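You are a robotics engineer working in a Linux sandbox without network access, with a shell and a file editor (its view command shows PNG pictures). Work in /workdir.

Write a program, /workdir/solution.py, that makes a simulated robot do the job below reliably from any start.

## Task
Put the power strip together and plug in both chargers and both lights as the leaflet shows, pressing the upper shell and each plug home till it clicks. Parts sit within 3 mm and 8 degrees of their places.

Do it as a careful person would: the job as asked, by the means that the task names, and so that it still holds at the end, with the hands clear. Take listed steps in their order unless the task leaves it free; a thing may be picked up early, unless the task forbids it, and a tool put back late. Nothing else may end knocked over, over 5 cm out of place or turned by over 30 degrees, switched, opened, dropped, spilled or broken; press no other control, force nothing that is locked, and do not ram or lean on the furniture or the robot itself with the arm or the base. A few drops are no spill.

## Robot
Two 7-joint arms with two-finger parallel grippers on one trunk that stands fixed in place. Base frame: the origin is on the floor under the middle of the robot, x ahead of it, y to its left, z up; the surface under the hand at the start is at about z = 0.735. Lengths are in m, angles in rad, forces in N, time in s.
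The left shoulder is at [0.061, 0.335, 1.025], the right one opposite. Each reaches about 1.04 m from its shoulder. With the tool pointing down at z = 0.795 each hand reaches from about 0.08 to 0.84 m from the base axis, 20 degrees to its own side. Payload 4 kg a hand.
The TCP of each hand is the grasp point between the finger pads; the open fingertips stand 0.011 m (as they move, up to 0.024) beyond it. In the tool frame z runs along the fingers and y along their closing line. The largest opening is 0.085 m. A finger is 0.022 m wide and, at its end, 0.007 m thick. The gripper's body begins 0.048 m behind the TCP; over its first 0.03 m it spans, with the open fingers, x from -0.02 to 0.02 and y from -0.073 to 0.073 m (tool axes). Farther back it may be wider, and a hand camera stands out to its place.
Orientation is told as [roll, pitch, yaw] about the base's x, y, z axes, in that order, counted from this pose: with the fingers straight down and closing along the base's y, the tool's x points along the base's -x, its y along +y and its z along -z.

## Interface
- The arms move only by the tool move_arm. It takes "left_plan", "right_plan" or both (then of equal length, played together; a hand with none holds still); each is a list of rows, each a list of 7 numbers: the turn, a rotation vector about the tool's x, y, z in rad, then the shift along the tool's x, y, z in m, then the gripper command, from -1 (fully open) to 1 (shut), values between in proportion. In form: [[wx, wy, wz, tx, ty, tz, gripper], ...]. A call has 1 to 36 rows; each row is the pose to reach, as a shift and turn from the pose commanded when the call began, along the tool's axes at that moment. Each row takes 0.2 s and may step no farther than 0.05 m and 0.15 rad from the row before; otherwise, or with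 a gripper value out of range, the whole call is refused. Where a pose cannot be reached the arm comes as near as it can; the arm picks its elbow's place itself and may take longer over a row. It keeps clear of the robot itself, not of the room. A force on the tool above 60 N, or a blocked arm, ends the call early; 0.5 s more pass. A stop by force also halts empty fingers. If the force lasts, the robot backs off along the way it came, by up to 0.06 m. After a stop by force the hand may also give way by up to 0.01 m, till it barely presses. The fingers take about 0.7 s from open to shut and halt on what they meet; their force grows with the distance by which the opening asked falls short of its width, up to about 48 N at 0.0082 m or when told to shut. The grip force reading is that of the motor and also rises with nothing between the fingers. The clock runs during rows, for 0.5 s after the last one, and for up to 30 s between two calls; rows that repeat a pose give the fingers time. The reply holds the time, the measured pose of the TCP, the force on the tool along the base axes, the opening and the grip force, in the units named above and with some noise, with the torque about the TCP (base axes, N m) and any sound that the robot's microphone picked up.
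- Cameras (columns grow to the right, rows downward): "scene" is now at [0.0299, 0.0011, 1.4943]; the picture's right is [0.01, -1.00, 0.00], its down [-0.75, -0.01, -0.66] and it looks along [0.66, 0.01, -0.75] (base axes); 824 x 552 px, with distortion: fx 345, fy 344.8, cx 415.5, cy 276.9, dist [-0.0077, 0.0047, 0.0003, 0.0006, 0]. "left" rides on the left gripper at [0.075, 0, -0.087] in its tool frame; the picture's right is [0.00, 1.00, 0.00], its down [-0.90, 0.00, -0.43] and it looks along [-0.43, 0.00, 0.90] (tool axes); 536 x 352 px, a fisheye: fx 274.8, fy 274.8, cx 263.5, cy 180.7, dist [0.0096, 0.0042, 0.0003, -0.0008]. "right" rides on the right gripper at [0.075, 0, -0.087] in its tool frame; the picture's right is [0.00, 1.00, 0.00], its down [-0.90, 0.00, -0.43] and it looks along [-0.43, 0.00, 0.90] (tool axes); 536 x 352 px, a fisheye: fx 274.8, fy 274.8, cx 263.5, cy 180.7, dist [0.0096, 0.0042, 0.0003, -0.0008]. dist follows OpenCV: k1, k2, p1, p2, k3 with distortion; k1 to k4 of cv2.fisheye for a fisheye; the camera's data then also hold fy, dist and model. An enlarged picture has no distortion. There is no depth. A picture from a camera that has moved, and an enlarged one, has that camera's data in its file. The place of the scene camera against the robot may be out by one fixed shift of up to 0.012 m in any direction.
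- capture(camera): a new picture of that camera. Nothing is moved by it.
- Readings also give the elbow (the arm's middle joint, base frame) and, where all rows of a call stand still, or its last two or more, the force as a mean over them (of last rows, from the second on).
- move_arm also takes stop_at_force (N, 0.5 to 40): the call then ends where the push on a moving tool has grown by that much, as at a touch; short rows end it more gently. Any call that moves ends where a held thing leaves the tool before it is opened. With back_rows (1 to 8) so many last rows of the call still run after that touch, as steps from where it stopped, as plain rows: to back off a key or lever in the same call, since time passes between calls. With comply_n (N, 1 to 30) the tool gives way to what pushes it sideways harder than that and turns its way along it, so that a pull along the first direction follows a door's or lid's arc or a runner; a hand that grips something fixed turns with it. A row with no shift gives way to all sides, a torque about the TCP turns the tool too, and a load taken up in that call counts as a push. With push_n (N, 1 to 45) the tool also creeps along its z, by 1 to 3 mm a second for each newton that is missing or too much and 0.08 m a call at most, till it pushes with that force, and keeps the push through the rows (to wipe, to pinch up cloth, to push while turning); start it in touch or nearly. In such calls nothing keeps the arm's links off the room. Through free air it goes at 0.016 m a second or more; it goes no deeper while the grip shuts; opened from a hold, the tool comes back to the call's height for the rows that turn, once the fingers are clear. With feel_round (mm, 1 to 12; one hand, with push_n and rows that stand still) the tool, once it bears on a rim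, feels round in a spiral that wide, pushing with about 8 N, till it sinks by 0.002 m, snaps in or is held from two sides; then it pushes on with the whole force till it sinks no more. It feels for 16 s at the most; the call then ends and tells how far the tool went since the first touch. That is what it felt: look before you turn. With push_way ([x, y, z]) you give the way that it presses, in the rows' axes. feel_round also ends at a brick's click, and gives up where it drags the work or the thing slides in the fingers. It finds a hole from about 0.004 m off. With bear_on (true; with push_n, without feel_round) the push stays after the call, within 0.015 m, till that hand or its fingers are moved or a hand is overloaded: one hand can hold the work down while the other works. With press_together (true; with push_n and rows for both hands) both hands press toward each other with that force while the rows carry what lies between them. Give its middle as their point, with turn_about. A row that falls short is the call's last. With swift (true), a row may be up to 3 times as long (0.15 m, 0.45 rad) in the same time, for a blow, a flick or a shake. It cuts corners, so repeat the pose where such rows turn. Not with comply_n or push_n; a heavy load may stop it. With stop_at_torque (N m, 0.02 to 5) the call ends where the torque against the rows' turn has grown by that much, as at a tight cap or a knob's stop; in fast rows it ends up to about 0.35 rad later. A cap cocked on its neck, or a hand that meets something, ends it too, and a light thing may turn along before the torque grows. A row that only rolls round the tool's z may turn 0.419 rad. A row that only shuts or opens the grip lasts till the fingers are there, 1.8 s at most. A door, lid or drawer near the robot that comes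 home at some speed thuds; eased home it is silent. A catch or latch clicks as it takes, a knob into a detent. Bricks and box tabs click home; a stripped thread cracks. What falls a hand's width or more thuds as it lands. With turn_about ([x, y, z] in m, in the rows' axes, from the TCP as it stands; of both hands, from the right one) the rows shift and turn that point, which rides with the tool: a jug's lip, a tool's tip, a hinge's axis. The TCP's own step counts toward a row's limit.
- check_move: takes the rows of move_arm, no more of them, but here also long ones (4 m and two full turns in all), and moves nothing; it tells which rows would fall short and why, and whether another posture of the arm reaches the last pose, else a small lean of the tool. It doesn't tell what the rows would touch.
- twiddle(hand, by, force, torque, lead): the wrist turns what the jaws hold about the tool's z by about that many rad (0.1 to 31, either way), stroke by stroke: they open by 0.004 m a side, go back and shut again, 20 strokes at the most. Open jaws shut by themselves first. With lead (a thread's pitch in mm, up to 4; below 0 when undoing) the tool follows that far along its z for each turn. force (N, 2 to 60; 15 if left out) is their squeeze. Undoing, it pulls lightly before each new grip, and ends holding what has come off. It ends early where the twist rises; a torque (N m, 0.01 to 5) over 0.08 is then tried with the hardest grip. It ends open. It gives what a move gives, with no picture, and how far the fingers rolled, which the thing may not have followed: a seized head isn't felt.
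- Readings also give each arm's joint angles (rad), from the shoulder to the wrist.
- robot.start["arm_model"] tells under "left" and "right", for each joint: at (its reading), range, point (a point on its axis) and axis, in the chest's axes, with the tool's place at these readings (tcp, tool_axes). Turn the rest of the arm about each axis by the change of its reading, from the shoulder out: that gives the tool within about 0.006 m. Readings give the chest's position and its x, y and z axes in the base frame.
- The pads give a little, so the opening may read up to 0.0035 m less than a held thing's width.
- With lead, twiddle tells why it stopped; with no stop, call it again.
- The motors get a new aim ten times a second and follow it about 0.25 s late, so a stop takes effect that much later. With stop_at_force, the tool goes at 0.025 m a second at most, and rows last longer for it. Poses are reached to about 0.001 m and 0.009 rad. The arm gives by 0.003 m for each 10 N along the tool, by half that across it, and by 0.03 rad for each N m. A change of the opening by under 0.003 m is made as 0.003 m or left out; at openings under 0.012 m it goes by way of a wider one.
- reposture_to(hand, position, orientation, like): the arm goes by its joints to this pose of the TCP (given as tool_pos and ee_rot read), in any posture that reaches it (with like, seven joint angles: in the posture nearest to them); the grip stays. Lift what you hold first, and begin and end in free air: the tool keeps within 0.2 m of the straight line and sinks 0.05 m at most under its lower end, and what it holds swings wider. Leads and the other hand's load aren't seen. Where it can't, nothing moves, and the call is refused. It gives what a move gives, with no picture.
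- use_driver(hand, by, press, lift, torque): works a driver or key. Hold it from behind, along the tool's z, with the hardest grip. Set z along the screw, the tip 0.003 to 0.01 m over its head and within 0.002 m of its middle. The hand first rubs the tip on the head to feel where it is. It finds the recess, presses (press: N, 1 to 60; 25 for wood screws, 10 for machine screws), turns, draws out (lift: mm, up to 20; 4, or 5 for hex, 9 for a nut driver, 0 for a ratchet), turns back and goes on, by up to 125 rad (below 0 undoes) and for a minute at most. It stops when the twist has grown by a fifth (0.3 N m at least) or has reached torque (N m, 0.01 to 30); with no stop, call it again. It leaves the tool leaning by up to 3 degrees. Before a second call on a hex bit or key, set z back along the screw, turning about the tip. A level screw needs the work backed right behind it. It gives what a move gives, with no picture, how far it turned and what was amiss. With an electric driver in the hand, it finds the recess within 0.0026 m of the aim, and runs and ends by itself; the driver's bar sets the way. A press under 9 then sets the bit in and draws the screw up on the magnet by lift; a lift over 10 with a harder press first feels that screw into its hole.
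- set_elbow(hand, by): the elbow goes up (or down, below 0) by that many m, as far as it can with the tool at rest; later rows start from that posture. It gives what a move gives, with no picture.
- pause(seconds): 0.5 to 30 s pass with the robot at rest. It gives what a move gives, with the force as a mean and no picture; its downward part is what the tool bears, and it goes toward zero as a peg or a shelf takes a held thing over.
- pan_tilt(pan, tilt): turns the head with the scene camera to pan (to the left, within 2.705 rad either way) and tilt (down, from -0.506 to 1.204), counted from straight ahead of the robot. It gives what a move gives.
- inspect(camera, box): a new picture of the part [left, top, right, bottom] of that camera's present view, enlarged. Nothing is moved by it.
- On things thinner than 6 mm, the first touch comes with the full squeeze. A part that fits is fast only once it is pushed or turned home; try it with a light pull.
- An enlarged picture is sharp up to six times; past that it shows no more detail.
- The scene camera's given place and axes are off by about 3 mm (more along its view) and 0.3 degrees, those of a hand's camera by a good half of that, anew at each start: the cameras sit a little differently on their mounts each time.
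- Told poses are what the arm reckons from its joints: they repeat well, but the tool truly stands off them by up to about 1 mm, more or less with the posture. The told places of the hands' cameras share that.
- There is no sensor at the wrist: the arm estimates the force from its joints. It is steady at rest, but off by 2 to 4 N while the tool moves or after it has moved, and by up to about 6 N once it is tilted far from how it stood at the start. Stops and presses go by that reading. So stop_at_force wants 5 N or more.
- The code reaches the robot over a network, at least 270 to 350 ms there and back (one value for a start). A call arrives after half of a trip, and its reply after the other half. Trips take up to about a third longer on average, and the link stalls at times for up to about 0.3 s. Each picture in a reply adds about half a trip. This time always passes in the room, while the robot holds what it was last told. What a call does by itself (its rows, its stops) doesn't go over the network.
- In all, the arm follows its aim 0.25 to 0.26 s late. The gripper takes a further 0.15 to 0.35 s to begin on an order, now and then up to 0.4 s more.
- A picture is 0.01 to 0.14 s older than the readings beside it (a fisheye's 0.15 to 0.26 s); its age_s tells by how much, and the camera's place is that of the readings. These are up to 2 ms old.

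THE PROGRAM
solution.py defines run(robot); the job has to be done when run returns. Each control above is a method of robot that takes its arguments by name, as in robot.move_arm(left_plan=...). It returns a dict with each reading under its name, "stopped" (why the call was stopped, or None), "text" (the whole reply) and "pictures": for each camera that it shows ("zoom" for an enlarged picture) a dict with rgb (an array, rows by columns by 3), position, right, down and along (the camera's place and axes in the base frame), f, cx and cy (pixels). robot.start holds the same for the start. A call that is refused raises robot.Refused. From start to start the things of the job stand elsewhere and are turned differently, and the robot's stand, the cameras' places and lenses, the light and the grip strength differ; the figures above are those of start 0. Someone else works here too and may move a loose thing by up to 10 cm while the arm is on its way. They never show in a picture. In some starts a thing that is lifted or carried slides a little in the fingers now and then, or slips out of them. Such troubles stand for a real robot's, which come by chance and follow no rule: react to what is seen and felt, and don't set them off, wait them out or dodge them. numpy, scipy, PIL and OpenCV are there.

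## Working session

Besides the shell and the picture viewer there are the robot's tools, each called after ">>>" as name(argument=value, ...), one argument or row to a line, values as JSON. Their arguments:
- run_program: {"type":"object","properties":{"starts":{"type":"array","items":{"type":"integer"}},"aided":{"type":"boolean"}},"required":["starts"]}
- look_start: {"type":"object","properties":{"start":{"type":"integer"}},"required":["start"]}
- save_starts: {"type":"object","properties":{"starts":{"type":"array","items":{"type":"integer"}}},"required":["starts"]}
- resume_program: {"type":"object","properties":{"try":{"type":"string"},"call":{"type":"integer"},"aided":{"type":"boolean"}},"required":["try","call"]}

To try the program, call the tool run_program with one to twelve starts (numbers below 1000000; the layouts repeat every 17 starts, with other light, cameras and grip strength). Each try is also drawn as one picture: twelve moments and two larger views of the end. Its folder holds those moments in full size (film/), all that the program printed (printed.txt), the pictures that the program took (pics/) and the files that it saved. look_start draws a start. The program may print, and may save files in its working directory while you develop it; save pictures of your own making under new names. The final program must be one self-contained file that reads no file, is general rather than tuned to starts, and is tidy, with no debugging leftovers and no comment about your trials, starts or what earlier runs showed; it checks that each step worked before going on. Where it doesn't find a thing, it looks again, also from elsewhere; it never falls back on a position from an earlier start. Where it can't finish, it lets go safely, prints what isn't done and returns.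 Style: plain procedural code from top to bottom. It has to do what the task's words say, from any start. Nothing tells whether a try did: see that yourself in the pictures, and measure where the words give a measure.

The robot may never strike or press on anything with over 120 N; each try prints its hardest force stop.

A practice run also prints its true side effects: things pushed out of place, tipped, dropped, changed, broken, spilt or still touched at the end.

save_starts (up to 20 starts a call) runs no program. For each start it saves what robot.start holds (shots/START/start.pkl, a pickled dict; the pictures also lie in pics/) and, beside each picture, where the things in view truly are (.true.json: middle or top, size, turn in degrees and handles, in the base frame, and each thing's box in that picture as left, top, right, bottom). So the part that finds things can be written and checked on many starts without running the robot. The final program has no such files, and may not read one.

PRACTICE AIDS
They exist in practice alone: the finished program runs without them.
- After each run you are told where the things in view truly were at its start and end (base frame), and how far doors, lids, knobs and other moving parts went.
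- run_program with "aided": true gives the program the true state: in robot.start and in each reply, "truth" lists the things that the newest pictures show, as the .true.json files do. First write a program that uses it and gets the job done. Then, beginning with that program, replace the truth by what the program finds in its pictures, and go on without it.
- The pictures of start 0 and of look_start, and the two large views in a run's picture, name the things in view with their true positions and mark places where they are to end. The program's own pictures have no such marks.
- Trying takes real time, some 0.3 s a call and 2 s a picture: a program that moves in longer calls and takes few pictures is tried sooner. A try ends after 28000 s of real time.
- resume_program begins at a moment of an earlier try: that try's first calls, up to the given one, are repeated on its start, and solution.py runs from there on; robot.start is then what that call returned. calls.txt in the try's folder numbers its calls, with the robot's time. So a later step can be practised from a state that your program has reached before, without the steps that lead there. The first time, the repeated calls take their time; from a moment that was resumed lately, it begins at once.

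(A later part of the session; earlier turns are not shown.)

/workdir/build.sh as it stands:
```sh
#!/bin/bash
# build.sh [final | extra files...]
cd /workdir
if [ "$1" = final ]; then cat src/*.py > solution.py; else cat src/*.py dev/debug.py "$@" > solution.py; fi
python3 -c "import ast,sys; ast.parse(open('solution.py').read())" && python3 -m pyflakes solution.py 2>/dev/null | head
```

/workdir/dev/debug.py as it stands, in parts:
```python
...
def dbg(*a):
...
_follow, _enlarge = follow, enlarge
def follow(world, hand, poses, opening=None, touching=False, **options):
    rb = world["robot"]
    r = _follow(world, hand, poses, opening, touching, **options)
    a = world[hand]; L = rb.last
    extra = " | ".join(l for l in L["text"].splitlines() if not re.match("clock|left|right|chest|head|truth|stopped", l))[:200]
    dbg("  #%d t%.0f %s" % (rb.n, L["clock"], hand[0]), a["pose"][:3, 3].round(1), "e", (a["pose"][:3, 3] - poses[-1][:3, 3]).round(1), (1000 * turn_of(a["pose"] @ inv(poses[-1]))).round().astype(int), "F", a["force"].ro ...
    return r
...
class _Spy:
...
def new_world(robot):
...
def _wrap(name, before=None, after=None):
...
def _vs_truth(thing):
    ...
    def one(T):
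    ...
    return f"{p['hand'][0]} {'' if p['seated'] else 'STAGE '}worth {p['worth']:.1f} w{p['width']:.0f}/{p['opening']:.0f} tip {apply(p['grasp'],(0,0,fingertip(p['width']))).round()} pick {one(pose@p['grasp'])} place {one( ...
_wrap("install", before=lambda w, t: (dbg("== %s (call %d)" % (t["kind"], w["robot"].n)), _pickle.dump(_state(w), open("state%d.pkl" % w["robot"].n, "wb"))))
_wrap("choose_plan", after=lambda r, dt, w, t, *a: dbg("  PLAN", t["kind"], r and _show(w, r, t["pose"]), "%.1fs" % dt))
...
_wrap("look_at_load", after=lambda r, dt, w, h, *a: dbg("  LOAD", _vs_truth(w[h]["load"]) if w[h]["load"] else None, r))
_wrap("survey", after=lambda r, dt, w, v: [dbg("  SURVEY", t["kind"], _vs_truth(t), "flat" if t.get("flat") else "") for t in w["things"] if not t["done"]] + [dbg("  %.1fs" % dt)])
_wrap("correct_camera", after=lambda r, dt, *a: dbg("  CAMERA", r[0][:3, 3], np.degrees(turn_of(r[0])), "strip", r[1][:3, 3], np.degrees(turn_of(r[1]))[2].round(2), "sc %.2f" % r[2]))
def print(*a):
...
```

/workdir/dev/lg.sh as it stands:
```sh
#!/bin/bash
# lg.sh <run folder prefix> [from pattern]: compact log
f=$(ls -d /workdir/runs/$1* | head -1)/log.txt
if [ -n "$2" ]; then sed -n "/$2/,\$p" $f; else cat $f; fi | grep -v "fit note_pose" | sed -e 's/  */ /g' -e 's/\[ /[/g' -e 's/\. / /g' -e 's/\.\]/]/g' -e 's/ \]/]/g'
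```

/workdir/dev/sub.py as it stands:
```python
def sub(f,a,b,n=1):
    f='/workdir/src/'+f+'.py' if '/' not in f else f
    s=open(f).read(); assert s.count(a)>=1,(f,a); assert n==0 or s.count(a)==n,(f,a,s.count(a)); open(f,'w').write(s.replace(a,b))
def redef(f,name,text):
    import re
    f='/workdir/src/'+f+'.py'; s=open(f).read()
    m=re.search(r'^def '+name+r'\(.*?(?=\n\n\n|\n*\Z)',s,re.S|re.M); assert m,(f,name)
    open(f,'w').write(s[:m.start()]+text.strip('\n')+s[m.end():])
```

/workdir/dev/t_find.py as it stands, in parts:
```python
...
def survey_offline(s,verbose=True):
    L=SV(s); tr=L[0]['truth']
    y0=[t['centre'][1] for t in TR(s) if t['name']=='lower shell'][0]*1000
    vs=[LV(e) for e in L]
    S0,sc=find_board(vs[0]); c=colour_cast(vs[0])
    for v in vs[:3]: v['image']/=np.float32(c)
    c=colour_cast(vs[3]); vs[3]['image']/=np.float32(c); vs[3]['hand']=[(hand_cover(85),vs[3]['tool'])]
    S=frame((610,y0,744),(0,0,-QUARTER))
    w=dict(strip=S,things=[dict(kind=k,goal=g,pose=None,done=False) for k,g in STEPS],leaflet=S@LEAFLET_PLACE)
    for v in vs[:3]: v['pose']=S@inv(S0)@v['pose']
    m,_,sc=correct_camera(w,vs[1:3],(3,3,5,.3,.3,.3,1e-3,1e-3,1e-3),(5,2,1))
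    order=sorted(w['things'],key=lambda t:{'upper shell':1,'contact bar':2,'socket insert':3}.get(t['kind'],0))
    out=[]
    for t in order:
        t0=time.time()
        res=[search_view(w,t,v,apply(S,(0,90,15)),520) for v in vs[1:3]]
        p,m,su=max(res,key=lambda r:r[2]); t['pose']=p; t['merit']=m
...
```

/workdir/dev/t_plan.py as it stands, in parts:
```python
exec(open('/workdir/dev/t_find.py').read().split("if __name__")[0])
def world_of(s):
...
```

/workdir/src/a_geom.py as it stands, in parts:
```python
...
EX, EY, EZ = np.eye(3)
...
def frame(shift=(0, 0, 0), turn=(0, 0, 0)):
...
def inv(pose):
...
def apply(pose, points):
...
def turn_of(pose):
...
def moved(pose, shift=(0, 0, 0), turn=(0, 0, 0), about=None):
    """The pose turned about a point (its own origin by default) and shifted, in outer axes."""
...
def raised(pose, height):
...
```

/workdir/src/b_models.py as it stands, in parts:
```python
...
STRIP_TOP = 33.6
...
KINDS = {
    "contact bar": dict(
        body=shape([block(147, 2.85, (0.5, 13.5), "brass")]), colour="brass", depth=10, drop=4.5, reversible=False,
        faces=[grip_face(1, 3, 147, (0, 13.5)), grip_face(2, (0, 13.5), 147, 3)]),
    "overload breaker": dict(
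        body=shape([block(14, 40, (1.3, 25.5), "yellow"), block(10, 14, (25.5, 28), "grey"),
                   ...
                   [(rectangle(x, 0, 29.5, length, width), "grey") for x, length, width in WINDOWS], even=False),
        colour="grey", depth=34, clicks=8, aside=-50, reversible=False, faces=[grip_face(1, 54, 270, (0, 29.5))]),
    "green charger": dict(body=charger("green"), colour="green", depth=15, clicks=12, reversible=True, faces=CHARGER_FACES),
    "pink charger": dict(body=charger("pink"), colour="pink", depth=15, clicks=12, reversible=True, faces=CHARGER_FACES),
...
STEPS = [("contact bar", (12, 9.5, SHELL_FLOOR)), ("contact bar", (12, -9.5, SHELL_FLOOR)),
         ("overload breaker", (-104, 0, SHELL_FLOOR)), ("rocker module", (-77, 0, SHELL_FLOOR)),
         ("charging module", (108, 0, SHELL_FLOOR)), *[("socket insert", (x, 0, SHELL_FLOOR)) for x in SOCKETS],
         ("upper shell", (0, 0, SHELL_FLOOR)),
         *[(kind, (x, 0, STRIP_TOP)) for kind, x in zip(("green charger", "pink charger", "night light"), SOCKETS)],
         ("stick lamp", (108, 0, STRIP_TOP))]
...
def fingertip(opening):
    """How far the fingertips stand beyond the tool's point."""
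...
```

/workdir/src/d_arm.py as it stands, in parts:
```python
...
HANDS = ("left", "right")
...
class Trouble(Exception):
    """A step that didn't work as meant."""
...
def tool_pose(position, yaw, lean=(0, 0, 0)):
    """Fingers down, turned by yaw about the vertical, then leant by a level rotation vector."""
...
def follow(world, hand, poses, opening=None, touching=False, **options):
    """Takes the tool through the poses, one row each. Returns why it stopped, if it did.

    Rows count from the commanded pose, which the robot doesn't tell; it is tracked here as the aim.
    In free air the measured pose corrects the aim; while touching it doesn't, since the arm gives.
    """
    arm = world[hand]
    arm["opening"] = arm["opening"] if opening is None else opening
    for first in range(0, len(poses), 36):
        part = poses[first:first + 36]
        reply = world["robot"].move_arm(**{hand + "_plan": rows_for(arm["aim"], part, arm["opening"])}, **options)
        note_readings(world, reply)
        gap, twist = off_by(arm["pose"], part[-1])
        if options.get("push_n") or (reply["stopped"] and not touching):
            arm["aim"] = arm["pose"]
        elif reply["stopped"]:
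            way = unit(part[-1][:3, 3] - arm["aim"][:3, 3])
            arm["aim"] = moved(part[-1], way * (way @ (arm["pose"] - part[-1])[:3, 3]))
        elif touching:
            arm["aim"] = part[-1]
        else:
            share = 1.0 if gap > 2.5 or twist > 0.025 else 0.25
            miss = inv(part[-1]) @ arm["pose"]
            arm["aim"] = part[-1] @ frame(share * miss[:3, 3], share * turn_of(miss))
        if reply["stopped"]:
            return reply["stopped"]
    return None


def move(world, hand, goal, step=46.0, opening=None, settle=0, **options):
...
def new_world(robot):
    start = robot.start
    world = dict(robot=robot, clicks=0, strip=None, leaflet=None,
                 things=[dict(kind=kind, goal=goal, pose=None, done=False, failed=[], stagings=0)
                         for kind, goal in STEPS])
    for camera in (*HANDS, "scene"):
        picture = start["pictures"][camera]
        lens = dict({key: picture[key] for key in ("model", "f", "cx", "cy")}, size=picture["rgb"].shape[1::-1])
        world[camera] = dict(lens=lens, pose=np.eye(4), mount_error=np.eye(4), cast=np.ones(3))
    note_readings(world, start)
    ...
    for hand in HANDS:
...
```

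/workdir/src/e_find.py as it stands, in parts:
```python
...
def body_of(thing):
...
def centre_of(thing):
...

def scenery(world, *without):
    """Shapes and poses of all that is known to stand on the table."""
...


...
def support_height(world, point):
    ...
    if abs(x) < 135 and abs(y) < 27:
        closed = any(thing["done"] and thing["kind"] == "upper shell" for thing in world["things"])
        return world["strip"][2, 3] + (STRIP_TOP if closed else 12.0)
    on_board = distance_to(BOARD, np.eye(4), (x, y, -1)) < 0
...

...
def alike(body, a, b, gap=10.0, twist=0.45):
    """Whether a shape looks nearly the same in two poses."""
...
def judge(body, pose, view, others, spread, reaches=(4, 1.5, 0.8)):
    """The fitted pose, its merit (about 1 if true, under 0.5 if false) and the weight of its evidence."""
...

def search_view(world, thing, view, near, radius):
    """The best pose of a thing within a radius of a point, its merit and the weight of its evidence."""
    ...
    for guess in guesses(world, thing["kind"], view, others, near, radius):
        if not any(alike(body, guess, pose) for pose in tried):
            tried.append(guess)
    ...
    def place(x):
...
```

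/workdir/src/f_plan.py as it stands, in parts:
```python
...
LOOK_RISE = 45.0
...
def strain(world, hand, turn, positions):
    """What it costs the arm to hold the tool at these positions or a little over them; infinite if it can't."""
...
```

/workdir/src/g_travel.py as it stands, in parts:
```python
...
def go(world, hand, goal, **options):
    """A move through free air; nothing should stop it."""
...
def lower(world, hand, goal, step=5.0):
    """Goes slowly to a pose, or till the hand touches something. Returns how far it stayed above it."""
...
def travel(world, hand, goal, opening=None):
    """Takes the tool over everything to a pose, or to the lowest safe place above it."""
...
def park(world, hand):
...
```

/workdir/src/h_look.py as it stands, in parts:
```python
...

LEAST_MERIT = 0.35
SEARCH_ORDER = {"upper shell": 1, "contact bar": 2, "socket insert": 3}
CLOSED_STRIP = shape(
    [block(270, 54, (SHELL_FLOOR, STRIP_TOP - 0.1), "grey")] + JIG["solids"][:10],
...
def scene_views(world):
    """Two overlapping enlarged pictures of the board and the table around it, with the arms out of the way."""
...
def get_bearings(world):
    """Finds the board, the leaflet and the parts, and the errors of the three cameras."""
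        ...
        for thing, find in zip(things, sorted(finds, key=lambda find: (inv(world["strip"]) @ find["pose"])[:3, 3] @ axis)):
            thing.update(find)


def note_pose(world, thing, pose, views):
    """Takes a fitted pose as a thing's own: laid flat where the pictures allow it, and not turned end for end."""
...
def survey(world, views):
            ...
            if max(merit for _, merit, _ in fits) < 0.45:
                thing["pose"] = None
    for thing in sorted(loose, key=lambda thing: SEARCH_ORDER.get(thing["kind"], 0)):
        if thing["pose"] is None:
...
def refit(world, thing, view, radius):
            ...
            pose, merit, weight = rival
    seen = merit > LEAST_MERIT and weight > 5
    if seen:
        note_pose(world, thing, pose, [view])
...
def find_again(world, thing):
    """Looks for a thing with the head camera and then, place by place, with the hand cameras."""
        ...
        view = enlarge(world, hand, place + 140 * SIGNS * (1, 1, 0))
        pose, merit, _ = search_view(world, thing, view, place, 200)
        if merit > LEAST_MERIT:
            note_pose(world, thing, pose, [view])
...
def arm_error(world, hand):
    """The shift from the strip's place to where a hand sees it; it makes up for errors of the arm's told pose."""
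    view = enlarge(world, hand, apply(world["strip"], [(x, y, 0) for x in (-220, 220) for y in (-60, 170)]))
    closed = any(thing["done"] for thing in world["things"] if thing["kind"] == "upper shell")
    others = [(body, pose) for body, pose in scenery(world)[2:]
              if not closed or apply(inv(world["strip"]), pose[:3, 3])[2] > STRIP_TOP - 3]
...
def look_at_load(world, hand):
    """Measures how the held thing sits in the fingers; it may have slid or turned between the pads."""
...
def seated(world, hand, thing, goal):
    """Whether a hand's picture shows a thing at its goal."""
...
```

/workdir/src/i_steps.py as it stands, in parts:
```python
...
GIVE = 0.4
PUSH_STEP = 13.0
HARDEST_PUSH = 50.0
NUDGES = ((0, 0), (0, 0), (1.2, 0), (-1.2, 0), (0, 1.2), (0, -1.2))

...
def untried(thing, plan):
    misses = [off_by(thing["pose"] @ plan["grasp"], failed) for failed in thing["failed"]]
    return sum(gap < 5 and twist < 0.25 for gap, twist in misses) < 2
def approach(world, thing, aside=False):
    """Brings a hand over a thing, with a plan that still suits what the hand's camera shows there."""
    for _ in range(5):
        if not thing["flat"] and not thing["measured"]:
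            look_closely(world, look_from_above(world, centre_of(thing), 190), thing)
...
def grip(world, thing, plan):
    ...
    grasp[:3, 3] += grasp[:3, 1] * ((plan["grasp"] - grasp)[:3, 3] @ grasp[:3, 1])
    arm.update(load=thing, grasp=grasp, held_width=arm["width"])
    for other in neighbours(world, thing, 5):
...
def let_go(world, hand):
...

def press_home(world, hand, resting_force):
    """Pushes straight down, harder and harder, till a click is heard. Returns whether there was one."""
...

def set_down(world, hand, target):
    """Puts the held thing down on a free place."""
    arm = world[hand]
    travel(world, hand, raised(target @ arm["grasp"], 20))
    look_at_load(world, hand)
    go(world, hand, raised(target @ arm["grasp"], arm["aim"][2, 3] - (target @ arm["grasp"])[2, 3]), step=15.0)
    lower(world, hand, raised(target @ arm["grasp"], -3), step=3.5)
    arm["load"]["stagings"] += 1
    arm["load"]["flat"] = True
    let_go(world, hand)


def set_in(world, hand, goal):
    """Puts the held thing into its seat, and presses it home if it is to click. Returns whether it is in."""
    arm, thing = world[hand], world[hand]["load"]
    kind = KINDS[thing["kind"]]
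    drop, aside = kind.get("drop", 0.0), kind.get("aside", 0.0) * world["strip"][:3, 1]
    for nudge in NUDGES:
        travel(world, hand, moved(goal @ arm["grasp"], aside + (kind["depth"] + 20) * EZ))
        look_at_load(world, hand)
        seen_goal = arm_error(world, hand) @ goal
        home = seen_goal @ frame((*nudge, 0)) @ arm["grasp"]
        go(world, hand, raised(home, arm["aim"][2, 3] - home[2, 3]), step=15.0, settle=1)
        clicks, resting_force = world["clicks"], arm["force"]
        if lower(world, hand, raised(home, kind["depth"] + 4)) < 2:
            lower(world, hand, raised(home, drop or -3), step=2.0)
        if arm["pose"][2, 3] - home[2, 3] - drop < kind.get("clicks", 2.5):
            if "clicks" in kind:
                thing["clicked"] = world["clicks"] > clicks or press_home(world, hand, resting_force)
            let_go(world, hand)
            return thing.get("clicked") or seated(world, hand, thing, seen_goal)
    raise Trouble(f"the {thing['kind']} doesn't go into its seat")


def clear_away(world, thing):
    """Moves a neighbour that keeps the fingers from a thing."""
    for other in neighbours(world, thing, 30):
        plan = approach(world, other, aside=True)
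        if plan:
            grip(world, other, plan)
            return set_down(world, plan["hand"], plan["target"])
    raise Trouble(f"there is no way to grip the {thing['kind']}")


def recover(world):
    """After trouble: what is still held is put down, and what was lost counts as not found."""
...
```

View /tmp/a.png

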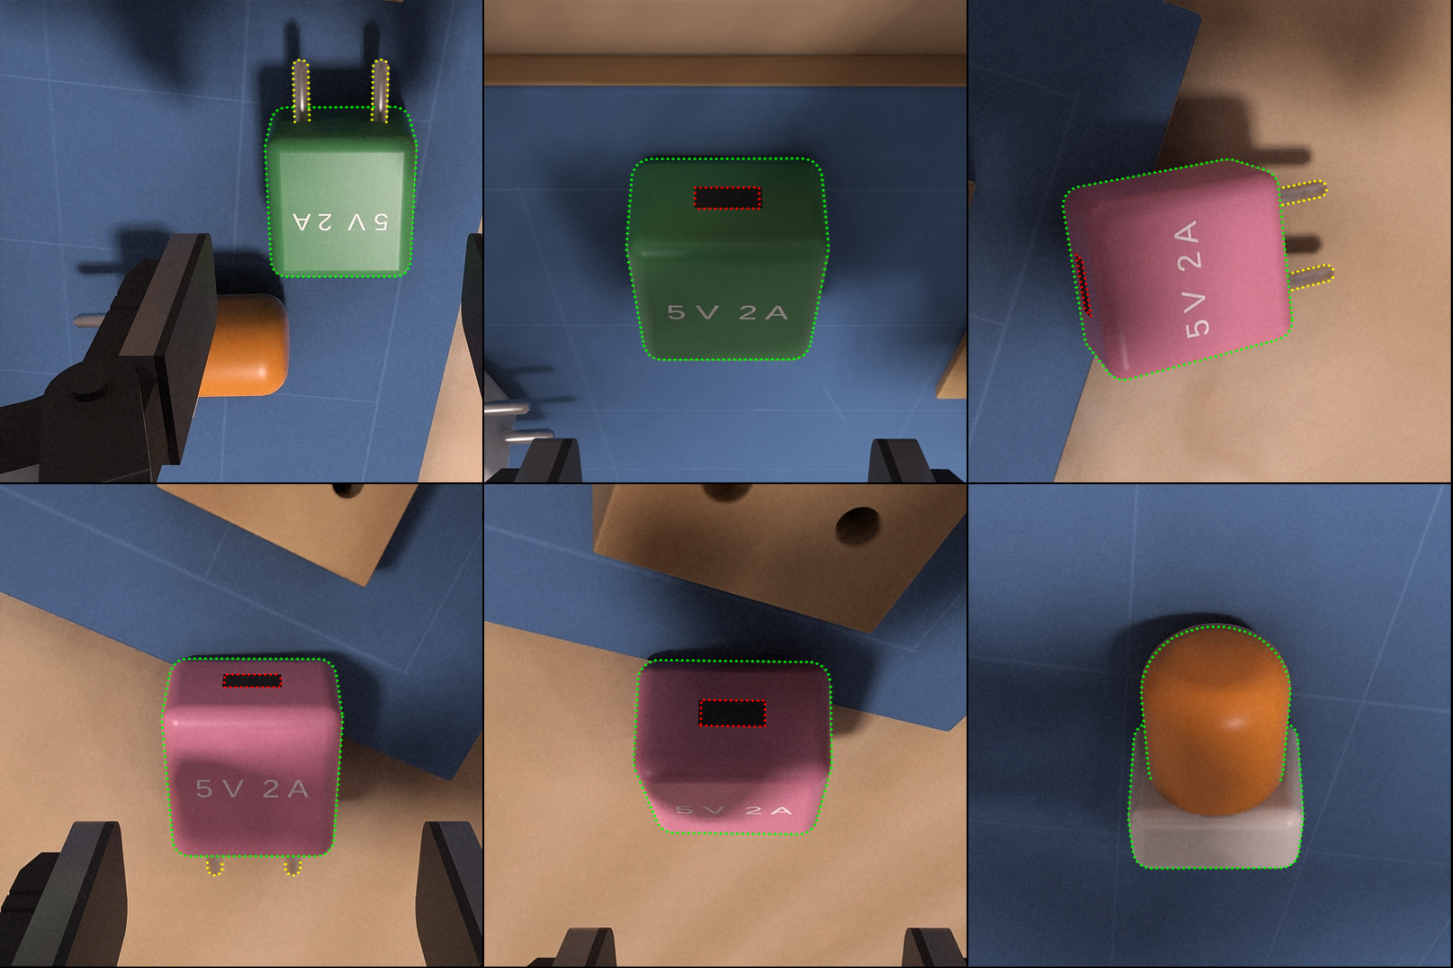

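```bash
cd /workdir && dev/lg.sh 013_start0 "== upper shell" | grep -v "fit judge" | cut -c1-150 | awk '/arm_error$/{p=1} /^==/{p=0; print} /PLAN/{print; p=0} p' ; dev/lg.sh 013_start8 "== upper shell" | grep -v "fit judge" | cut -c1-150 | awk '/arm_error$/{p=1} /^==/{p=0; print} /PLAN/{print; p=0} p' | head -50
```

```text
== upper shell (call 148)
 PLAN upper shell l worth 1.2 w54/68 tip [0 0 12] pick yaw 180 lean 0 r613 place yaw 90 lean 0 r651 1.5s
 #159 pic 43 left f 250 arm_error
 fit arm_error JIG d [-0.5 0.4 -0.1] deg [0 -0 -0.1] sc 0.53 sup 126
 #160 t290 l [608.7 -9.6 833.6] e [-0.3 0.3 -0.3] [-2 -3 -1] F [0 -3 -1] w54.0 48N 
 #161 t292 l [608.4 -9.6 817.3] e [-0.6 0.3 -0.7] [-2 -1 -1] F [-2 -2 -2] w54.0 46N 8.0 
 #162 t297 l [609.5 -10.1 781.3] e [0.5 -0.2 4.3] [-4 -1 1] F [-2 0 5] w54.0 47N 8.0 
 #163 t299 l [609.7 -10.2 781.1] e [1.1 -1 9.3] [-4 -3 1] F [-3 0 12] w54.0 48N 
 #164 t301 l [609.4 -9.7 780.1] e [1.4 -1.2 13.5] [-4 -3 1] F [-5 1 19] w54.0 47N heard: snap
 #165 t302 l [609.5 -9.7 780.2] e [0.5 0.2 0.1] [-4 -3 1] F [2 -1 0] w54.0 47N 
 #166 t304 l [609.3 -9.8 780.2] e [0.3 0.1 0.1] [3 0 -1] F [0 -1 -1] w61.2 0N 
 #167 t305 l [609 -9.6 824.9] e [-0 0.3 -0.3] [3 0 -1] F [-1 -1 -1] w61.2 0N 
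== green charger (call 167)
 PLAN green charger r STAGE worth 0.6 w36/50 tip [7 0 17] pick yaw -174 lean 0 r625 place yaw -180 lean 0 r514 8.6s
 PLAN green charger l worth -0.8 w36/50 tip [2 0 13] pick yaw -0 lean 35L r635 place yaw 90 lean 55H r551 1.0s
 #192 pic 48 left f 359 arm_error
 fit arm_error CLOSED_STRIP d [-1.1 -0.2 0.1] deg [0 0 -0.2] sc 0.53 sup 583
 #193 t370 l [608.8 41.3 839.3] e [0.3 -0.2 -0.4] [0 -4 -4] F [-1 -2 0] w36.0 47N 
 #194 t371 l [608.6 41.3 823.1] e [0.1 -0.2 -0.2] [0 -4 -4] F [-1 -3 2] w36.0 47N 8.0 
 #195 t374 l [609.4 42.1 813.8] e [0.9 0.6 12.5] [-8 1 -1] F [-1 -3 1] w36.0 47N 8.0 STOP row 9 (left hand): touch; the c 
 #196 t376 l [609.2 41.8 813.9] e [0.5 0.6 5.3] [-3 -2 0] F [-1 -1 9] w36.0 48N 
 #197 t378 l [609.1 42 810.1] e [0.4 0.4 6.7] [-5 0 -2] F [-2 0 12] w36.0 47N 
 #198 t379 l [609.3 42.1 809.3] e [0.7 0.1 11.1] [-10 -4 -2] F [-2 0 18] w36.0 47N 
 #199 t381 l [609.4 42.3 808.6] e [1 -0.4 15.6] [-17 -6 -3] F [-3 0 24] w36.0 48N 
 #200 t383 l [609.7 42.1 803.9] e [1.7 -1.2 16.1] [-19 -8 -2] F [-2 0 26] w36.0 47N heard: snap
 #201 t385 l [609.7 41.7 804.4] e [1.2 0.2 0.5] [0 -5 0] F [2 -3 2] w36.0 47N 
 #202 t386 l [608.2 41.5 804.4] e [-0.3 0 0.5] [0 4 0] F [0 -2 1] w42.8 0N 
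 #203 t388 l [608.7 41.6 849.7] e [0.2 0.1 0.3] [2 4 0] F [-1 -3 0] w42.8 0N 
== pink charger (call 203)
 PLAN pink charger r STAGE worth -0.2 w36/50 tip [5 0 23] pick yaw -64 lean 8H r692 place yaw -45 lean 10L r495 8.3s
 PLAN pink charger r worth -0.3 w36/50 tip [0 0 17] pick yaw -67 lean 37L r608 place yaw -90 lean 40H r561 0.6s
 #219 pic 53 right f 333 arm_error
 fit arm_error CLOSED_STRIP d [-0.5 -1 0.1] deg [0 -0 0.1] sc 0.60 sup 320
 #220 t431 r [608.1 -37.9 847.4] e [-0.7 -0.2 -0.1] [0 -1 -2] F [1 1 -1] w36.0 48N 
 #221 t432 r [608.3 -37.7 831.9] e [-0.5 -0 -0.3] [0 0 -1] F [1 1 0] w36.0 47N 8.0 
 #222 t435 r [609.3 -36.9 823.3] e [0.5 0.8 13.1] [0 -1 0] F [1 1 1] w36.0 47N 8.0 STOP row 8 (right hand): touch; the 
 #223 t437 r [609.3 -37 823.1] e [0.3 0.8 5] [4 -3 0] F [0 -1 8] w36.0 47N 
 #224 t438 r [608.9 -37.3 818.8] e [0.1 1 5.9] [7 -6 1] F [2 1 9] w36.0 47N 
 #225 t440 r [609.1 -37.1 818] e [0.1 1.1 10.3] [9 -7 2] F [0 0 16] w36.0 47N 
 #226 t442 r [609.6 -37.4 817.2] e [0.9 1.2 14.7] [12 -8 1] F [-2 -2 23] w36.0 47N 
 #227 t444 r [609.8 -37.3 816.7] e [1.8 1.9 19.4] [19 -10 3] F [-2 -2 29] w36.0 47N 
 #228 t446 r [610.3 -37.4 812] e [3.1 2.6 19.9] [19 -10 1] F [-3 -2 30] w36.0 47N heard: snap
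 #229 t448 r [609.5 -37 812.2] e [0.7 0.7 0.2] [5 -4 -5] F [2 1 0] w36.0 47N 
 #230 t449 r [608.6 -37.6 812] e [-0.2 0.1 0] [2 3 5] F [1 1 -1] w42.8 0N 
 #231 t451 r [608.4 -37.5 857.7] e [-0.4 0.2 0.7] [2 1 3] F [1 2 -2] w42.8 0N 
== night light (call 231)
 PLAN night light r worth -3.0 w36/50 tip [5 0 12] pick yaw -262 lean 35L r612 place yaw -90 lean 55H r553 3.1s
 #242 pic 56 right f 342 arm_error
 fit arm_error CLOSED_STRIP d [-0.7 -0.7 0.1] deg [0 -0 -0] sc 0.77 sup 322
 #243 t480 r [608.8 -86.2 838.1] e [0 -0.4 0.1] [-1 1 2] F [1 0 -2] w36.0 38N 
 #244 t482 r [608.6 -85.8 820.8] e [-0.2 -0 -0.4] [0 2 3] F [1 1 0] w36.0 39N 8.0 
 #245 t484 r [609.4 -85.7 812.7] e [0.6 0.1 13.5] [0 1 1] F [1 2 0] w36.0 39N 8.0 STOP row 8 (right hand): touch; the 
 #246 t486 r [609.4 -85.7 812.6] e [0.7 -0.4 5.1] [2 -2 2] F [-2 -1 8] w36.0 38N 
 #247 t488 r [609.6 -85.9 809.1] e [1.6 -0.3 6.8] [4 -5 1] F [-2 0 9] w36.0 38N 
 #248 t490 r [609.4 -85.7 808] e [2 0 10.9] [11 -9 0] F [-1 1 16] w36.0 39N 
 #249 t492 r [609.6 -85.6 807] e [2.8 0.1 15.1] [14 -11 2] F [0 -1 22] w36.0 39N 
 #250 t494 r [609.5 -85.3 802.5] e [3.1 0.7 15.8] [15 -9 0] F [0 -1 24] w36.0 39N heard: snap
 #251 t495 r [609.6 -84.9 802.7] e [0.8 0.9 0.2] [4 -6 -1] F [3 3 0] w36.0 39N 
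 #252 t497 r [608.4 -85 802.5] e [-0.4 0.8 0] [4 -5 -1] F [1 0 0] w42.8 0N 
 #253 t498 r [608.9 -85.2 848.2] e [0.1 0.6 0.7] [2 -6 -3] F [0 1 -3] w42.8 0N 
== stick lamp (call 253)
 PLAN stick lamp r worth 0.9 w10/24 tip [0 -3 22] pick yaw -182 lean 5H r696 place yaw -180 lean 5H r573 2.1s
 #264 pic 59 right f 191 arm_error
 fit arm_error CLOSED_STRIP d [-0.8 0.4 0.2] deg [-0 0 -0] sc 0.56 sup 730
 #265 t519 r [605.6 -118 854.3] e [-0.4 0.1 -0.8] [1 -3 4] F [0 0 1] w10.0 48N 
 #266 t521 r [605.9 -117.7 843] e [-0.1 0.4 0.3] [1 -4 4] F [1 0 1] w10.0 48N 8.0 
 #267 t523 r [606 -117.4 835.7] e [0 0.7 11] [1 -4 2] F [0 1 1] w10.0 48N 8.0 STOP row 7 (right hand): touch; the 
 #268 t525 r [606.1 -118.2 832.7] e [0.3 -0.2 2.2] [1 4 2] F [0 -1 4] w10.0 48N 
 #269 t527 r [606.3 -118 830.3] e [0.5 0.3 5] [1 4 2] F [-1 -1 9] w10.0 48N 
 #270 t529 r [606.2 -118 826.9] e [0.8 0.6 6.8] [3 -1 2] F [-1 0 10] w10.0 48N 
 #271 t530 r [606.8 -117.8 824.9] e [1.7 0.8 10] [3 -3 2] F [-2 -1 15] w10.0 48N heard: snap
 #272 t532 r [606.2 -118.5 825.4] e [0.2 -0.4 0.5] [3 2 2] F [2 0 0] w10.0 48N 
 #273 t533 r [606.1 -118.6 825.3] e [0.1 -0.5 0.4] [3 2 2] F [2 0 0] w16.8 0N 
 #274 t535 r [605.9 -117.9 870.7] e [-0.1 0.2 0.4] [3 2 2] F [2 0 -2] w16.8 0N 
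 #275 t539 r [379.4 -479.7 1000.3] e [-0.6 0.3 0.3] [4 4 1] F [2 4 0] w16.8 0N 
== upper shell (call 158)
 PLAN upper shell l worth 1.3 w54/68 tip [0 0 12] pick yaw 180 lean 0 r617 place yaw 90 lean 0 r629 1.3s
 #169 pic 46 left f 252 arm_error
 fit arm_error JIG d [0.5 -0.5 0.3] deg [-0 -0 -0.1] sc 0.50 sup 116
 #170 t302 l [610.7 40.7 834.5] e [0.4 0.4 0.1] [1 -3 1] F [0 -1 -1] w54.0 44N 
 #171 t304 l [610.1 40.6 818.3] e [-0.2 0.3 -0.3] [3 -3 -1] F [2 0 0] w54.0 44N 8.0 
 #172 t309 l [611 39.9 781.7] e [0.7 -0.4 4.1] [1 -5 -1] F [-1 1 6] w54.0 45N 8.0 
 #173 t311 l [611.2 39.9 781.6] e [1.3 -0.7 9.2] [-1 -4 -1] F [0 0 10] w54.0 45N 
 #174 t313 l [611.5 39.7 781.4] e [1.7 -1.1 14.2] [-1 -5 1] F [-6 2 19] w54.0 44N 
 #175 t314 l [611.4 39.6 781.2] e [3 -1.8 19.2] [-1 -8 1] F [-4 3 26] w54.0 44N 
 #176 t316 l [610.9 39.9 780.1] e [3.4 -2.4 23.3] [-3 -8 1] F [-6 3 33] w54.0 45N heard: snap
 #177 t318 l [610.9 39.9 780.2] e [0.6 -0.4 0.1] [-2 -4 1] F [1 -1 1] w54.0 45N 
 #178 t320 l [610.9 39.9 780.2] e [0.6 -0.4 0.1] [-2 -4 1] F [1 -1 1] w61.2 0N 
 #179 t322 l [610.3 40 825.8] e [0 -0.3 0.6] [-2 -6 1] F [0 1 -2] w61.2 0N 
== green charger (call 179)
 PLAN green charger l worth -0.7 w36/50 tip [0 0 13] pick yaw 10 lean 50L r700 place yaw 90 lean 40H r554 1.7s
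 #189 pic 49 left f 310 arm_error
 fit arm_error CLOSED_STRIP d [1.7 -1 0.3] deg [0 0 -0.1] sc 0.62 sup 744
 #190 t345 l [611.3 90 843.3] e [-0.2 -0.4 -0.1] [3 -4 0] F [1 1 1] w36.0 44N 
 #191 t347 l [612.1 90.1 826.4] e [0.6 -0.3 -0.7] [-5 5 0] F [0 1 0] w36.0 44N 8.0 
 #192 t350 l [612.3 91 816.8] e [0.8 0.6 11.7] [-3 2 0] F [1 1 -4] w36.0 44N 8.0 STOP row 9 (left hand): touch; the c 
 #193 t351 l [611.4 91 815.8] e [-0.1 0.5 4.2] [-5 0 2] F [-1 2 5] w36.0 44N 
 #194 t353 l [611.7 91.3 814.7] e [0.6 0.5 8.3] [-9 -4 4] F [-1 3 10] w36.0 45N 
 #195 t355 l [611.2 91.4 808.1] e [0.5 0.1 6.9] [-4 -2 0] F [-2 2 9] w36.0 44N heard: snap
 #196 t356 l [611.3 91.2 808.2] e [-0.2 0.8 0.1] [2 -2 2] F [0 2 -1] w36.0 44N 
 #197 t358 l [611.5 90.2 809.4] e [0 -0.2 1.3] [-7 -3 3] F [-1 0 0] w42.8 0N 
 #198 t359 l [611 90 855.9] e [-0.5 -0.4 1.5] [-5 -3 2] F [-1 1 0] w42.8 0N 
== pink charger (call 198)
 PLAN pink charger r STAGE worth -1.6 w40/54 tip [-3 -3 20] pick yaw -93 lean 0 r695 place yaw -45 lean 0 r516 8.2s
 PLAN pink charger r worth -1.0 w36/50 tip [2 0 13] pick yaw -135 lean 35L r663 place yaw -90 lean 55H r561 0.7s
 #222 pic 54 right f 374 arm_error
 fit arm_error CLOSED_STRIP d [0.5 -1.1 0.4] deg [0 0 0] sc 0.51 sup 239
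 #223 t415 r [609.3 10.3 840.2] e [-0.4 0.2 0.8] [-4 -2 0] F [2 0 -5] w36.0 36N 
 #224 t417 r [609.6 10.4 822.6] e [-0.1 0.3 -0.4] [-4 -2 0] F [1 0 -4] w36.0 36N 8.0 
 #225 t420 r [610.4 10 814.2] e [0.7 -0.1 13.2] [2 -3 2] F [1 0 -3] w36.0 37N 8.0 STOP row 8 (right hand): touch; the 
 #226 t421 r [610.2 9.8 814.1] e [0.6 -0.5 5.1] [7 -6 3] F [2 -1 5] w36.0 36N 
 #227 t423 r [609.9 9.8 810.4] e [0.5 -0.4 6.6] [8 -7 1] F [1 0 8] w36.0 36N 
 #228 t425 r [610 9.9 809.3] e [0.9 -0.2 10.7] [12 -8 2] F [0 -2 13] w36.0 36N 
 #229 t427 r [610.1 9.9 808.2] e [1.6 0.1 14.8] [17 -11 4] F [0 -2 18] w36.0 36N 
 #230 t428 r [610.1 9.9 803.9] e [2.2 0.6 15.7] [19 -11 2] F [0 -2 19] w36.0 36N heard: snap
 #231 t430 r [609.7 10.1 804.3] e [-0 0 0.4] [3 -6 1] F [2 2 -3] w36.0 36N 
 #232 t431 r [609.5 9.9 804.1] e [-0.2 -0.2 0.2] [3 2 1] F [1 1 -4] w42.8 0N 
 #233 t433 r [609.5 9.6 849.3] e [-0.2 -0.5 0.2] [3 2 1] F [0 -1 -4] w42.8 0N 
== night light (call 233)
 PLAN night light r worth -2.5 w36/50 tip [-5 0 12] pick yaw -178 lean 35L r542 place yaw -90 lean 55H r556 2.6s
 PLAN night light l worth 1.0 w36/50 tip [0 0 5] pick yaw 53 lean 0 r638 place yaw 90 lean 0 r662 2.8s
 PLAN night light r worth -2.8 w36/50 tip [-5 0 12] pick yaw -201 lean 35L r530 place yaw -90 lean 55H r556 0.9s
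```

```bash
cd /workdir && python3 - <<'EOF'
exec(open('dev/sub.py').read())
sub('d_arm','''        if reply["stopped"]:
            return reply["stopped"]
    return None
''','''        if reply["stopped"] and "left the tool" in reply["stopped"] and arm["load"]:
            raise Trouble(f"the {lose_load(arm)['kind']} slipped out of the fingers")
        if reply["stopped"]:
            return reply["stopped"]
    return None
''')
sub('d_arm','''def follow(''','''def lose_load(arm):
    thing, arm["load"] = arm["load"], None
    thing["pose"], thing["last"] = None, arm["pose"] @ inv(arm["grasp"])
    return thing


def follow(''')
sub('d_arm','''        if options.get("push_n") or (reply["stopped"] and not touching):''','''        if reply["stopped"] and not touching:''')
sub('d_arm','''    world = dict(robot=robot, clicks=0, strip=None, leaflet=None,
                 things=[dict(kind=kind, goal=goal, pose=None, done=False, failed=[], stagings=0)
                         for kind, goal in STEPS])''','''    things = [dict(kind=kind, goal=goal, pose=None, done=False, flat=False, measured=False, grips=[], missed=[],
                   stagings=0, troubles=0) for kind, goal in STEPS]
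    world = dict(robot=robot, clicks=0, strip=None, leaflet=None, ready=False, things=things)''')
sub('b_models','clicks=12,','clicks=12.5,',0)
sub('b_models','clicks=8, aside=-50,','clicks=8, aside=-50, straddle=38,')
sub('e_find','''def scenery(''','''def is_done(world, kind):
    return any(thing["done"] for thing in world["things"] if thing["kind"] == kind)


def scenery(''')
sub('e_find','''        closed = any(thing["done"] and thing["kind"] == "upper shell" for thing in world["things"])
        return world["strip"][2, 3] + (STRIP_TOP if closed else 12.0)''','''        return world["strip"][2, 3] + (STRIP_TOP if is_done(world, "upper shell") else 12.0)''')
sub('h_look','''    closed = any(thing["done"] for thing in world["things"] if thing["kind"] == "upper shell")
''','''    closed = is_done(world, "upper shell")
''')
sub('e_find','''        if not any(alike(body, guess, pose) for pose in tried):''','''        if times_missed(thing, guess) < 2 and not any(alike(body, guess, pose) for pose in tried):''')
sub('e_find','''def search_view(''','''def times_missed(thing, pose):
    """How often a close look has failed to find a thing at about this place."""
    return sum(np.linalg.norm(apply(pose, body_of(thing)["middle"]) - place) < 20 for place in thing["missed"])


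def search_view(''')
sub('h_look','LEAST_MERIT = 0.35\n','LEAST_MERIT = 0.35\nLEAST_WEIGHT = 5.0\n')
sub('h_look','weight > 5\n','weight > LEAST_WEIGHT\n')
sub('h_look','''        thing["pose"] = None
        raise Trouble(f"the {thing['kind']} isn't where it was")''','''        thing["missed"].append(centre_of(thing))
        thing["pose"] = None
        raise Trouble(f"the {thing['kind']} isn't where it was")''')
sub('h_look','''        pose, merit, _ = search_view(world, thing, view, place, 200)
        if merit > LEAST_MERIT:''','''        pose, merit, weight = search_view(world, thing, view, place, 200)
        if merit > LEAST_MERIT and weight > LEAST_WEIGHT:''')
redef('h_look','survey','''
def in_sight(world, thing):
    """Whether a thing isn't covered by parts that went in after it."""
    if not thing["done"] or "clicks" in KINDS[thing["kind"]]:
        return True
    return not is_done(world, "socket insert" if thing["kind"] == "contact bar" else "upper shell")


def survey(world, views):
    """Checks things against pictures of the whole board, and looks for those that aren't where they were.

    A part that was put in counts as undone only if it is plainly seen elsewhere.
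    """
    doubtful = []
    for thing in world["things"]:
        if thing["pose"] is None or in_sight(world, thing) and max(
                judge(body_of(thing), thing["pose"], view, scenery(world, thing), (1, 1, 1, 2, 2, 2), (2, 1))[1]
                for view in views) < 0.45:
            doubtful.append(thing)
    for thing in doubtful:
        thing["pose"] = thing["pose"] if thing["done"] else None
    for thing in sorted(doubtful, key=lambda thing: SEARCH_ORDER.get(thing["kind"], 0)):
        finds = [(*search_view(world, thing, view, apply(world["strip"], (0, 90, 15)), 560), view) for view in views]
        pose, merit, weight, view = max(finds, key=lambda find: find[2])
        if thing["done"] and merit > 0.6 and weight > 4 * LEAST_WEIGHT:
            thing["done"] = alike(body_of(thing), pose, thing["pose"], 10, np.inf if body_of(thing)["even"] else 0.3)
        if not thing["done"] and merit > LEAST_MERIT and weight > LEAST_WEIGHT:
            note_pose(world, thing, pose, [view])
''')
sub('h_look','''            thing.update(find)
''','''            thing.update(find)
    world["ready"] = True
''')
sub('i_steps','thing["failed"]','thing["grips"]',0)
sub('i_steps','for failed in thing["grips"]','for earlier in thing["grips"]')
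sub('i_steps','plan["grasp"], failed)','plan["grasp"], earlier)')
sub('i_steps','''        if not thing["flat"] and not thing["measured"]:''','''        if not thing["measured"] and (not thing["flat"] or times_missed(thing, thing["pose"])):''')
sub('i_steps','held_width=arm["width"])','held_width=arm["width"], origin=thing["pose"])')
sub('i_steps','HARDEST_PUSH = 50.0\n','GENTLE_PUSH = 12.0\nHARDEST_PUSH = 52.0\n')
redef('i_steps','press_home','''
def press_home(world, hand, home, entered, resting_force):
    """Pushes straight down, harder and harder, till a click is heard. Returns whether there was one.

    The push stays gentle as long as the tool stands more than the height "entered" above its home.
    """
    arm, clicks, start = world[hand], world["clicks"], world[hand]["aim"]
    for _ in range(12):
        force, gap = arm["force"] - resting_force, arm["pose"][2, 3] - home[2, 3]
        wanting = (HARDEST_PUSH if gap < entered else GENTLE_PUSH) - force[2]
        if world["clicks"] > clicks or wanting < 3 or gap < -4:
            break
        step = GIVE * (force * (0.6, 0.6, 0) - min(PUSH_STEP, wanting) * EZ)
        if move(world, hand, moved(arm["aim"], step), step=1.5, settle=1, touching=True):
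            break
    move(world, hand, raised(start, arm["pose"][2, 3] - start[2, 3]), step=4.0, touching=True)
    return world["clicks"] > clicks


def press_on_top(world, thing, goal):
    """Presses a thing that stands in its seat home with the fingertips. Returns whether it clicked."""
    kind = KINDS[thing["kind"]]
    opening = kind.get("straddle", 0.0)
    point = apply(goal, (0, 0, kind["body"]["skin"][:, 2].max() + fingertip(opening)))
    homes = {hand: tool_pose(point, turn_of(world["strip"])[2] + np.pi * (hand == "left")) for hand in HANDS}
    hand = min(HANDS, key=lambda hand: strain(world, hand, homes[hand][:3, :3], point[None])[0])
    travel(world, hand, raised(homes[hand], 30), opening)
    clicks, resting_force = world["clicks"], world[hand]["force"]
    lower(world, hand, raised(homes[hand], -3), step=3.5)
    press_home(world, hand, homes[hand], kind["clicks"] + 1, resting_force)
    go(world, hand, raised(homes[hand], LOOK_RISE), step=12.0)
    return world["clicks"] > clicks
''')
redef('i_steps','set_down','''
def set_down(world, hand, target):
    """Puts the held thing down on a free place."""
    arm = world[hand]
    pose = target @ arm["grasp"]
    travel(world, hand, raised(pose, 20))
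    lower(world, hand, raised(pose, -4), step=3.5)
    arm["load"]["measured"] = False
    let_go(world, hand)


def stage(world, plan):
    """Moves the held thing to the free place that the plan names."""
    arm = world[plan["hand"]]
    travel(world, plan["hand"], raised(plan["target"] @ arm["grasp"], 20))
    look_at_load(world, plan["hand"])
    arm["load"]["stagings"] += 1
    arm["load"]["flat"] = True
    set_down(world, plan["hand"], plan["target"])
''')
redef('i_steps','set_in','''
def set_in(world, hand, goal):
    """Puts the held thing into its seat, presses it home if it is to click, and checks that it is in."""
    arm, thing = world[hand], world[hand]["load"]
    kind = KINDS[thing["kind"]]
    drop, aside = kind.get("drop", 0.0), kind.get("aside", 0.0) * world["strip"][:3, 1]
    entered, clicks = kind.get("clicks", drop + 3.5), world["clicks"]
    for nudge in NUDGES:
        travel(world, hand, moved(goal @ arm["grasp"], aside + (kind["depth"] + 20) * EZ))
        look_at_load(world, hand)
        seen_goal = arm_error(world, hand) @ goal
        home = seen_goal @ frame((*nudge, 0)) @ arm["grasp"]
        go(world, hand, raised(home, arm["aim"][2, 3] - home[2, 3]), step=15.0, settle=1)
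        resting_force = arm["force"]
        if lower(world, hand, raised(home, kind["depth"] + 4)) < 2:
            lower(world, hand, raised(home, drop or -3), step=2.0)
            if "clicks" in kind and world["clicks"] == clicks:
                press_home(world, hand, home, entered, resting_force)
        if arm["pose"][2, 3] - home[2, 3] < entered:
            break
    else:
        raise Trouble(f"the {thing['kind']} doesn't go into its seat")
    let_go(world, hand)
    thing["flat"] = thing["measured"] = False
    if "clicks" in kind:
        thing["standing"] = goal
        thing["done"] = world["clicks"] > clicks
    elif seated(world, hand, thing, seen_goal):
        thing["done"] = True
    else:
        raise Trouble(f"the {thing['kind']} doesn't sit right")
    thing["pose"] = thing["last"] = goal
''')
sub('i_steps','return set_down(world, plan["hand"], plan["target"])','return stage(world, plan)')
s=open('src/i_steps.py').read()
s=s[:s.index('def recover(')]+'''def advance(world, thing):
    """Takes the next step with a thing: finds it, frees it, moves it nearer, puts it in or presses it."""
    if "standing" in thing:
        thing["done"] = press_on_top(world, thing, thing["standing"])
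        if not thing["done"]:
            raise Trouble(f"the {thing['kind']} doesn't click")
        return
    if thing["pose"] is None:
        find_again(world, thing)
    plan = approach(world, thing)
    if plan is None:
        clear_away(world, thing)
        return
    grip(world, thing, plan)
    if plan["seated"]:
        set_in(world, plan["hand"], plan["target"])
    else:
        stage(world, plan)


def clear_hands(world):
    """Puts back what is still held, and parks both arms."""
    for hand in HANDS:
        arm = world[hand]
        if arm["load"] and arm["width"] < arm["held_width"] - min(4, arm["held_width"] / 2):
            lose_load(arm)
        if arm["load"]:
            set_down(world, hand, arm["origin"])
    for hand in HANDS:
        park(world, hand)


# ---------------------------------------------------------------------------
# The job.
# ---------------------------------------------------------------------------

MOST_TROUBLES = 7
MOST_STEPS = 90


def next_thing(world):
    return next((thing for thing in world["things"] if not thing["done"]), None)


def run(robot):
    world = new_world(robot)
    assemble(world)


def assemble(world):
    robot = world["robot"]
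    troubles, tidy = 0, True
    for _ in range(MOST_STEPS):
        thing = next_thing(world)
        if thing is None or troubles >= MOST_TROUBLES:
            break
        try:
            if not tidy:
                clear_hands(world)
                tidy = True
            if not world["ready"]:
                get_bearings(world)
            advance(world, thing)
            if thing["done"]:
                troubles = 0
                if thing["kind"] in CHECKED_AFTER and (next_thing(world) or {}).get("kind") != thing["kind"]:
                    survey(world, scene_views(world))
        except (Trouble, robot.Refused) as trouble:
            print("Trying again:", trouble)
            troubles, tidy = troubles + 1, False
    try:
        clear_hands(world)
    except (Trouble, robot.Refused) as trouble:
        print("The hands aren't clear:", trouble)
    undone = [thing["kind"] for thing in world["things"] if not thing["done"]]
    print("Not done: " + ", ".join(undone) if undone else "The power strip is together, and all four plugs are in.")
'''
s=s.replace('MOST_STEPS = 90\n','MOST_STEPS = 90\nCHECKED_AFTER = ("charging module", "socket insert", "stick lamp")\n')
open('src/i_steps.py','w').write(s)
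sub('dev/debug.py','''_wrap("install", before=lambda w, t: (dbg("== %s (call %d)" % (t["kind"], w["robot"].n))''','''_wrap("advance", before=lambda w, t: (dbg("== %s (call %d)" % (t["kind"], w["robot"].n))''')
sub('dev/debug.py','''_wrap("survey", after=lambda r, dt, w, v: [dbg("  SURVEY", t["kind"], _vs_truth(t), "flat" if t.get("flat") else "") for t in w["things"] if not t["done"]] + [dbg("  %.1fs" % dt)])''',
'''_old = {}
_wrap("survey", before=lambda w, v: _old.update({id(t): t["pose"] for t in w["things"]}), after=lambda r, dt, w, v: [dbg("  SURVEY", t["kind"], _vs_truth(t), "flat" if t.get("flat") else "") for t in w["things"] if t["pose"] is None or t["pose"] is not _old[id(t)]] + [dbg("  SURVEYED %.1fs" % dt)])
_wrap("search_view", after=lambda r, dt, w, t, *a: t["done"] and dbg("  DOUBT", t["kind"], "%.2f %.0f" % r[1:]))''')
sub('dev/t_find.py','pose=None,done=False)','pose=None,done=False,missed=[])')
EOF
cat resume.sh; ./build.sh
```

```text
#!/bin/bash
# resume.sh <run folder name> <call> [extra files]: builds a solution that goes on from a saved state
cd /workdir
cat > /tmp/resume_run.py <<EOT
def run(robot):
    world = _pickle.load(open("/workdir/runs/$1/state$2.pkl", "rb"))
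    world["robot"] = _Spy(robot); world["robot"].n = $2; _W.append(world)
    for t, (k, g) in zip(world["things"], STEPS): t["goal"] = g
    assemble(world)
EOT
shift; shift
./build.sh /tmp/resume_run.py "$@"
```

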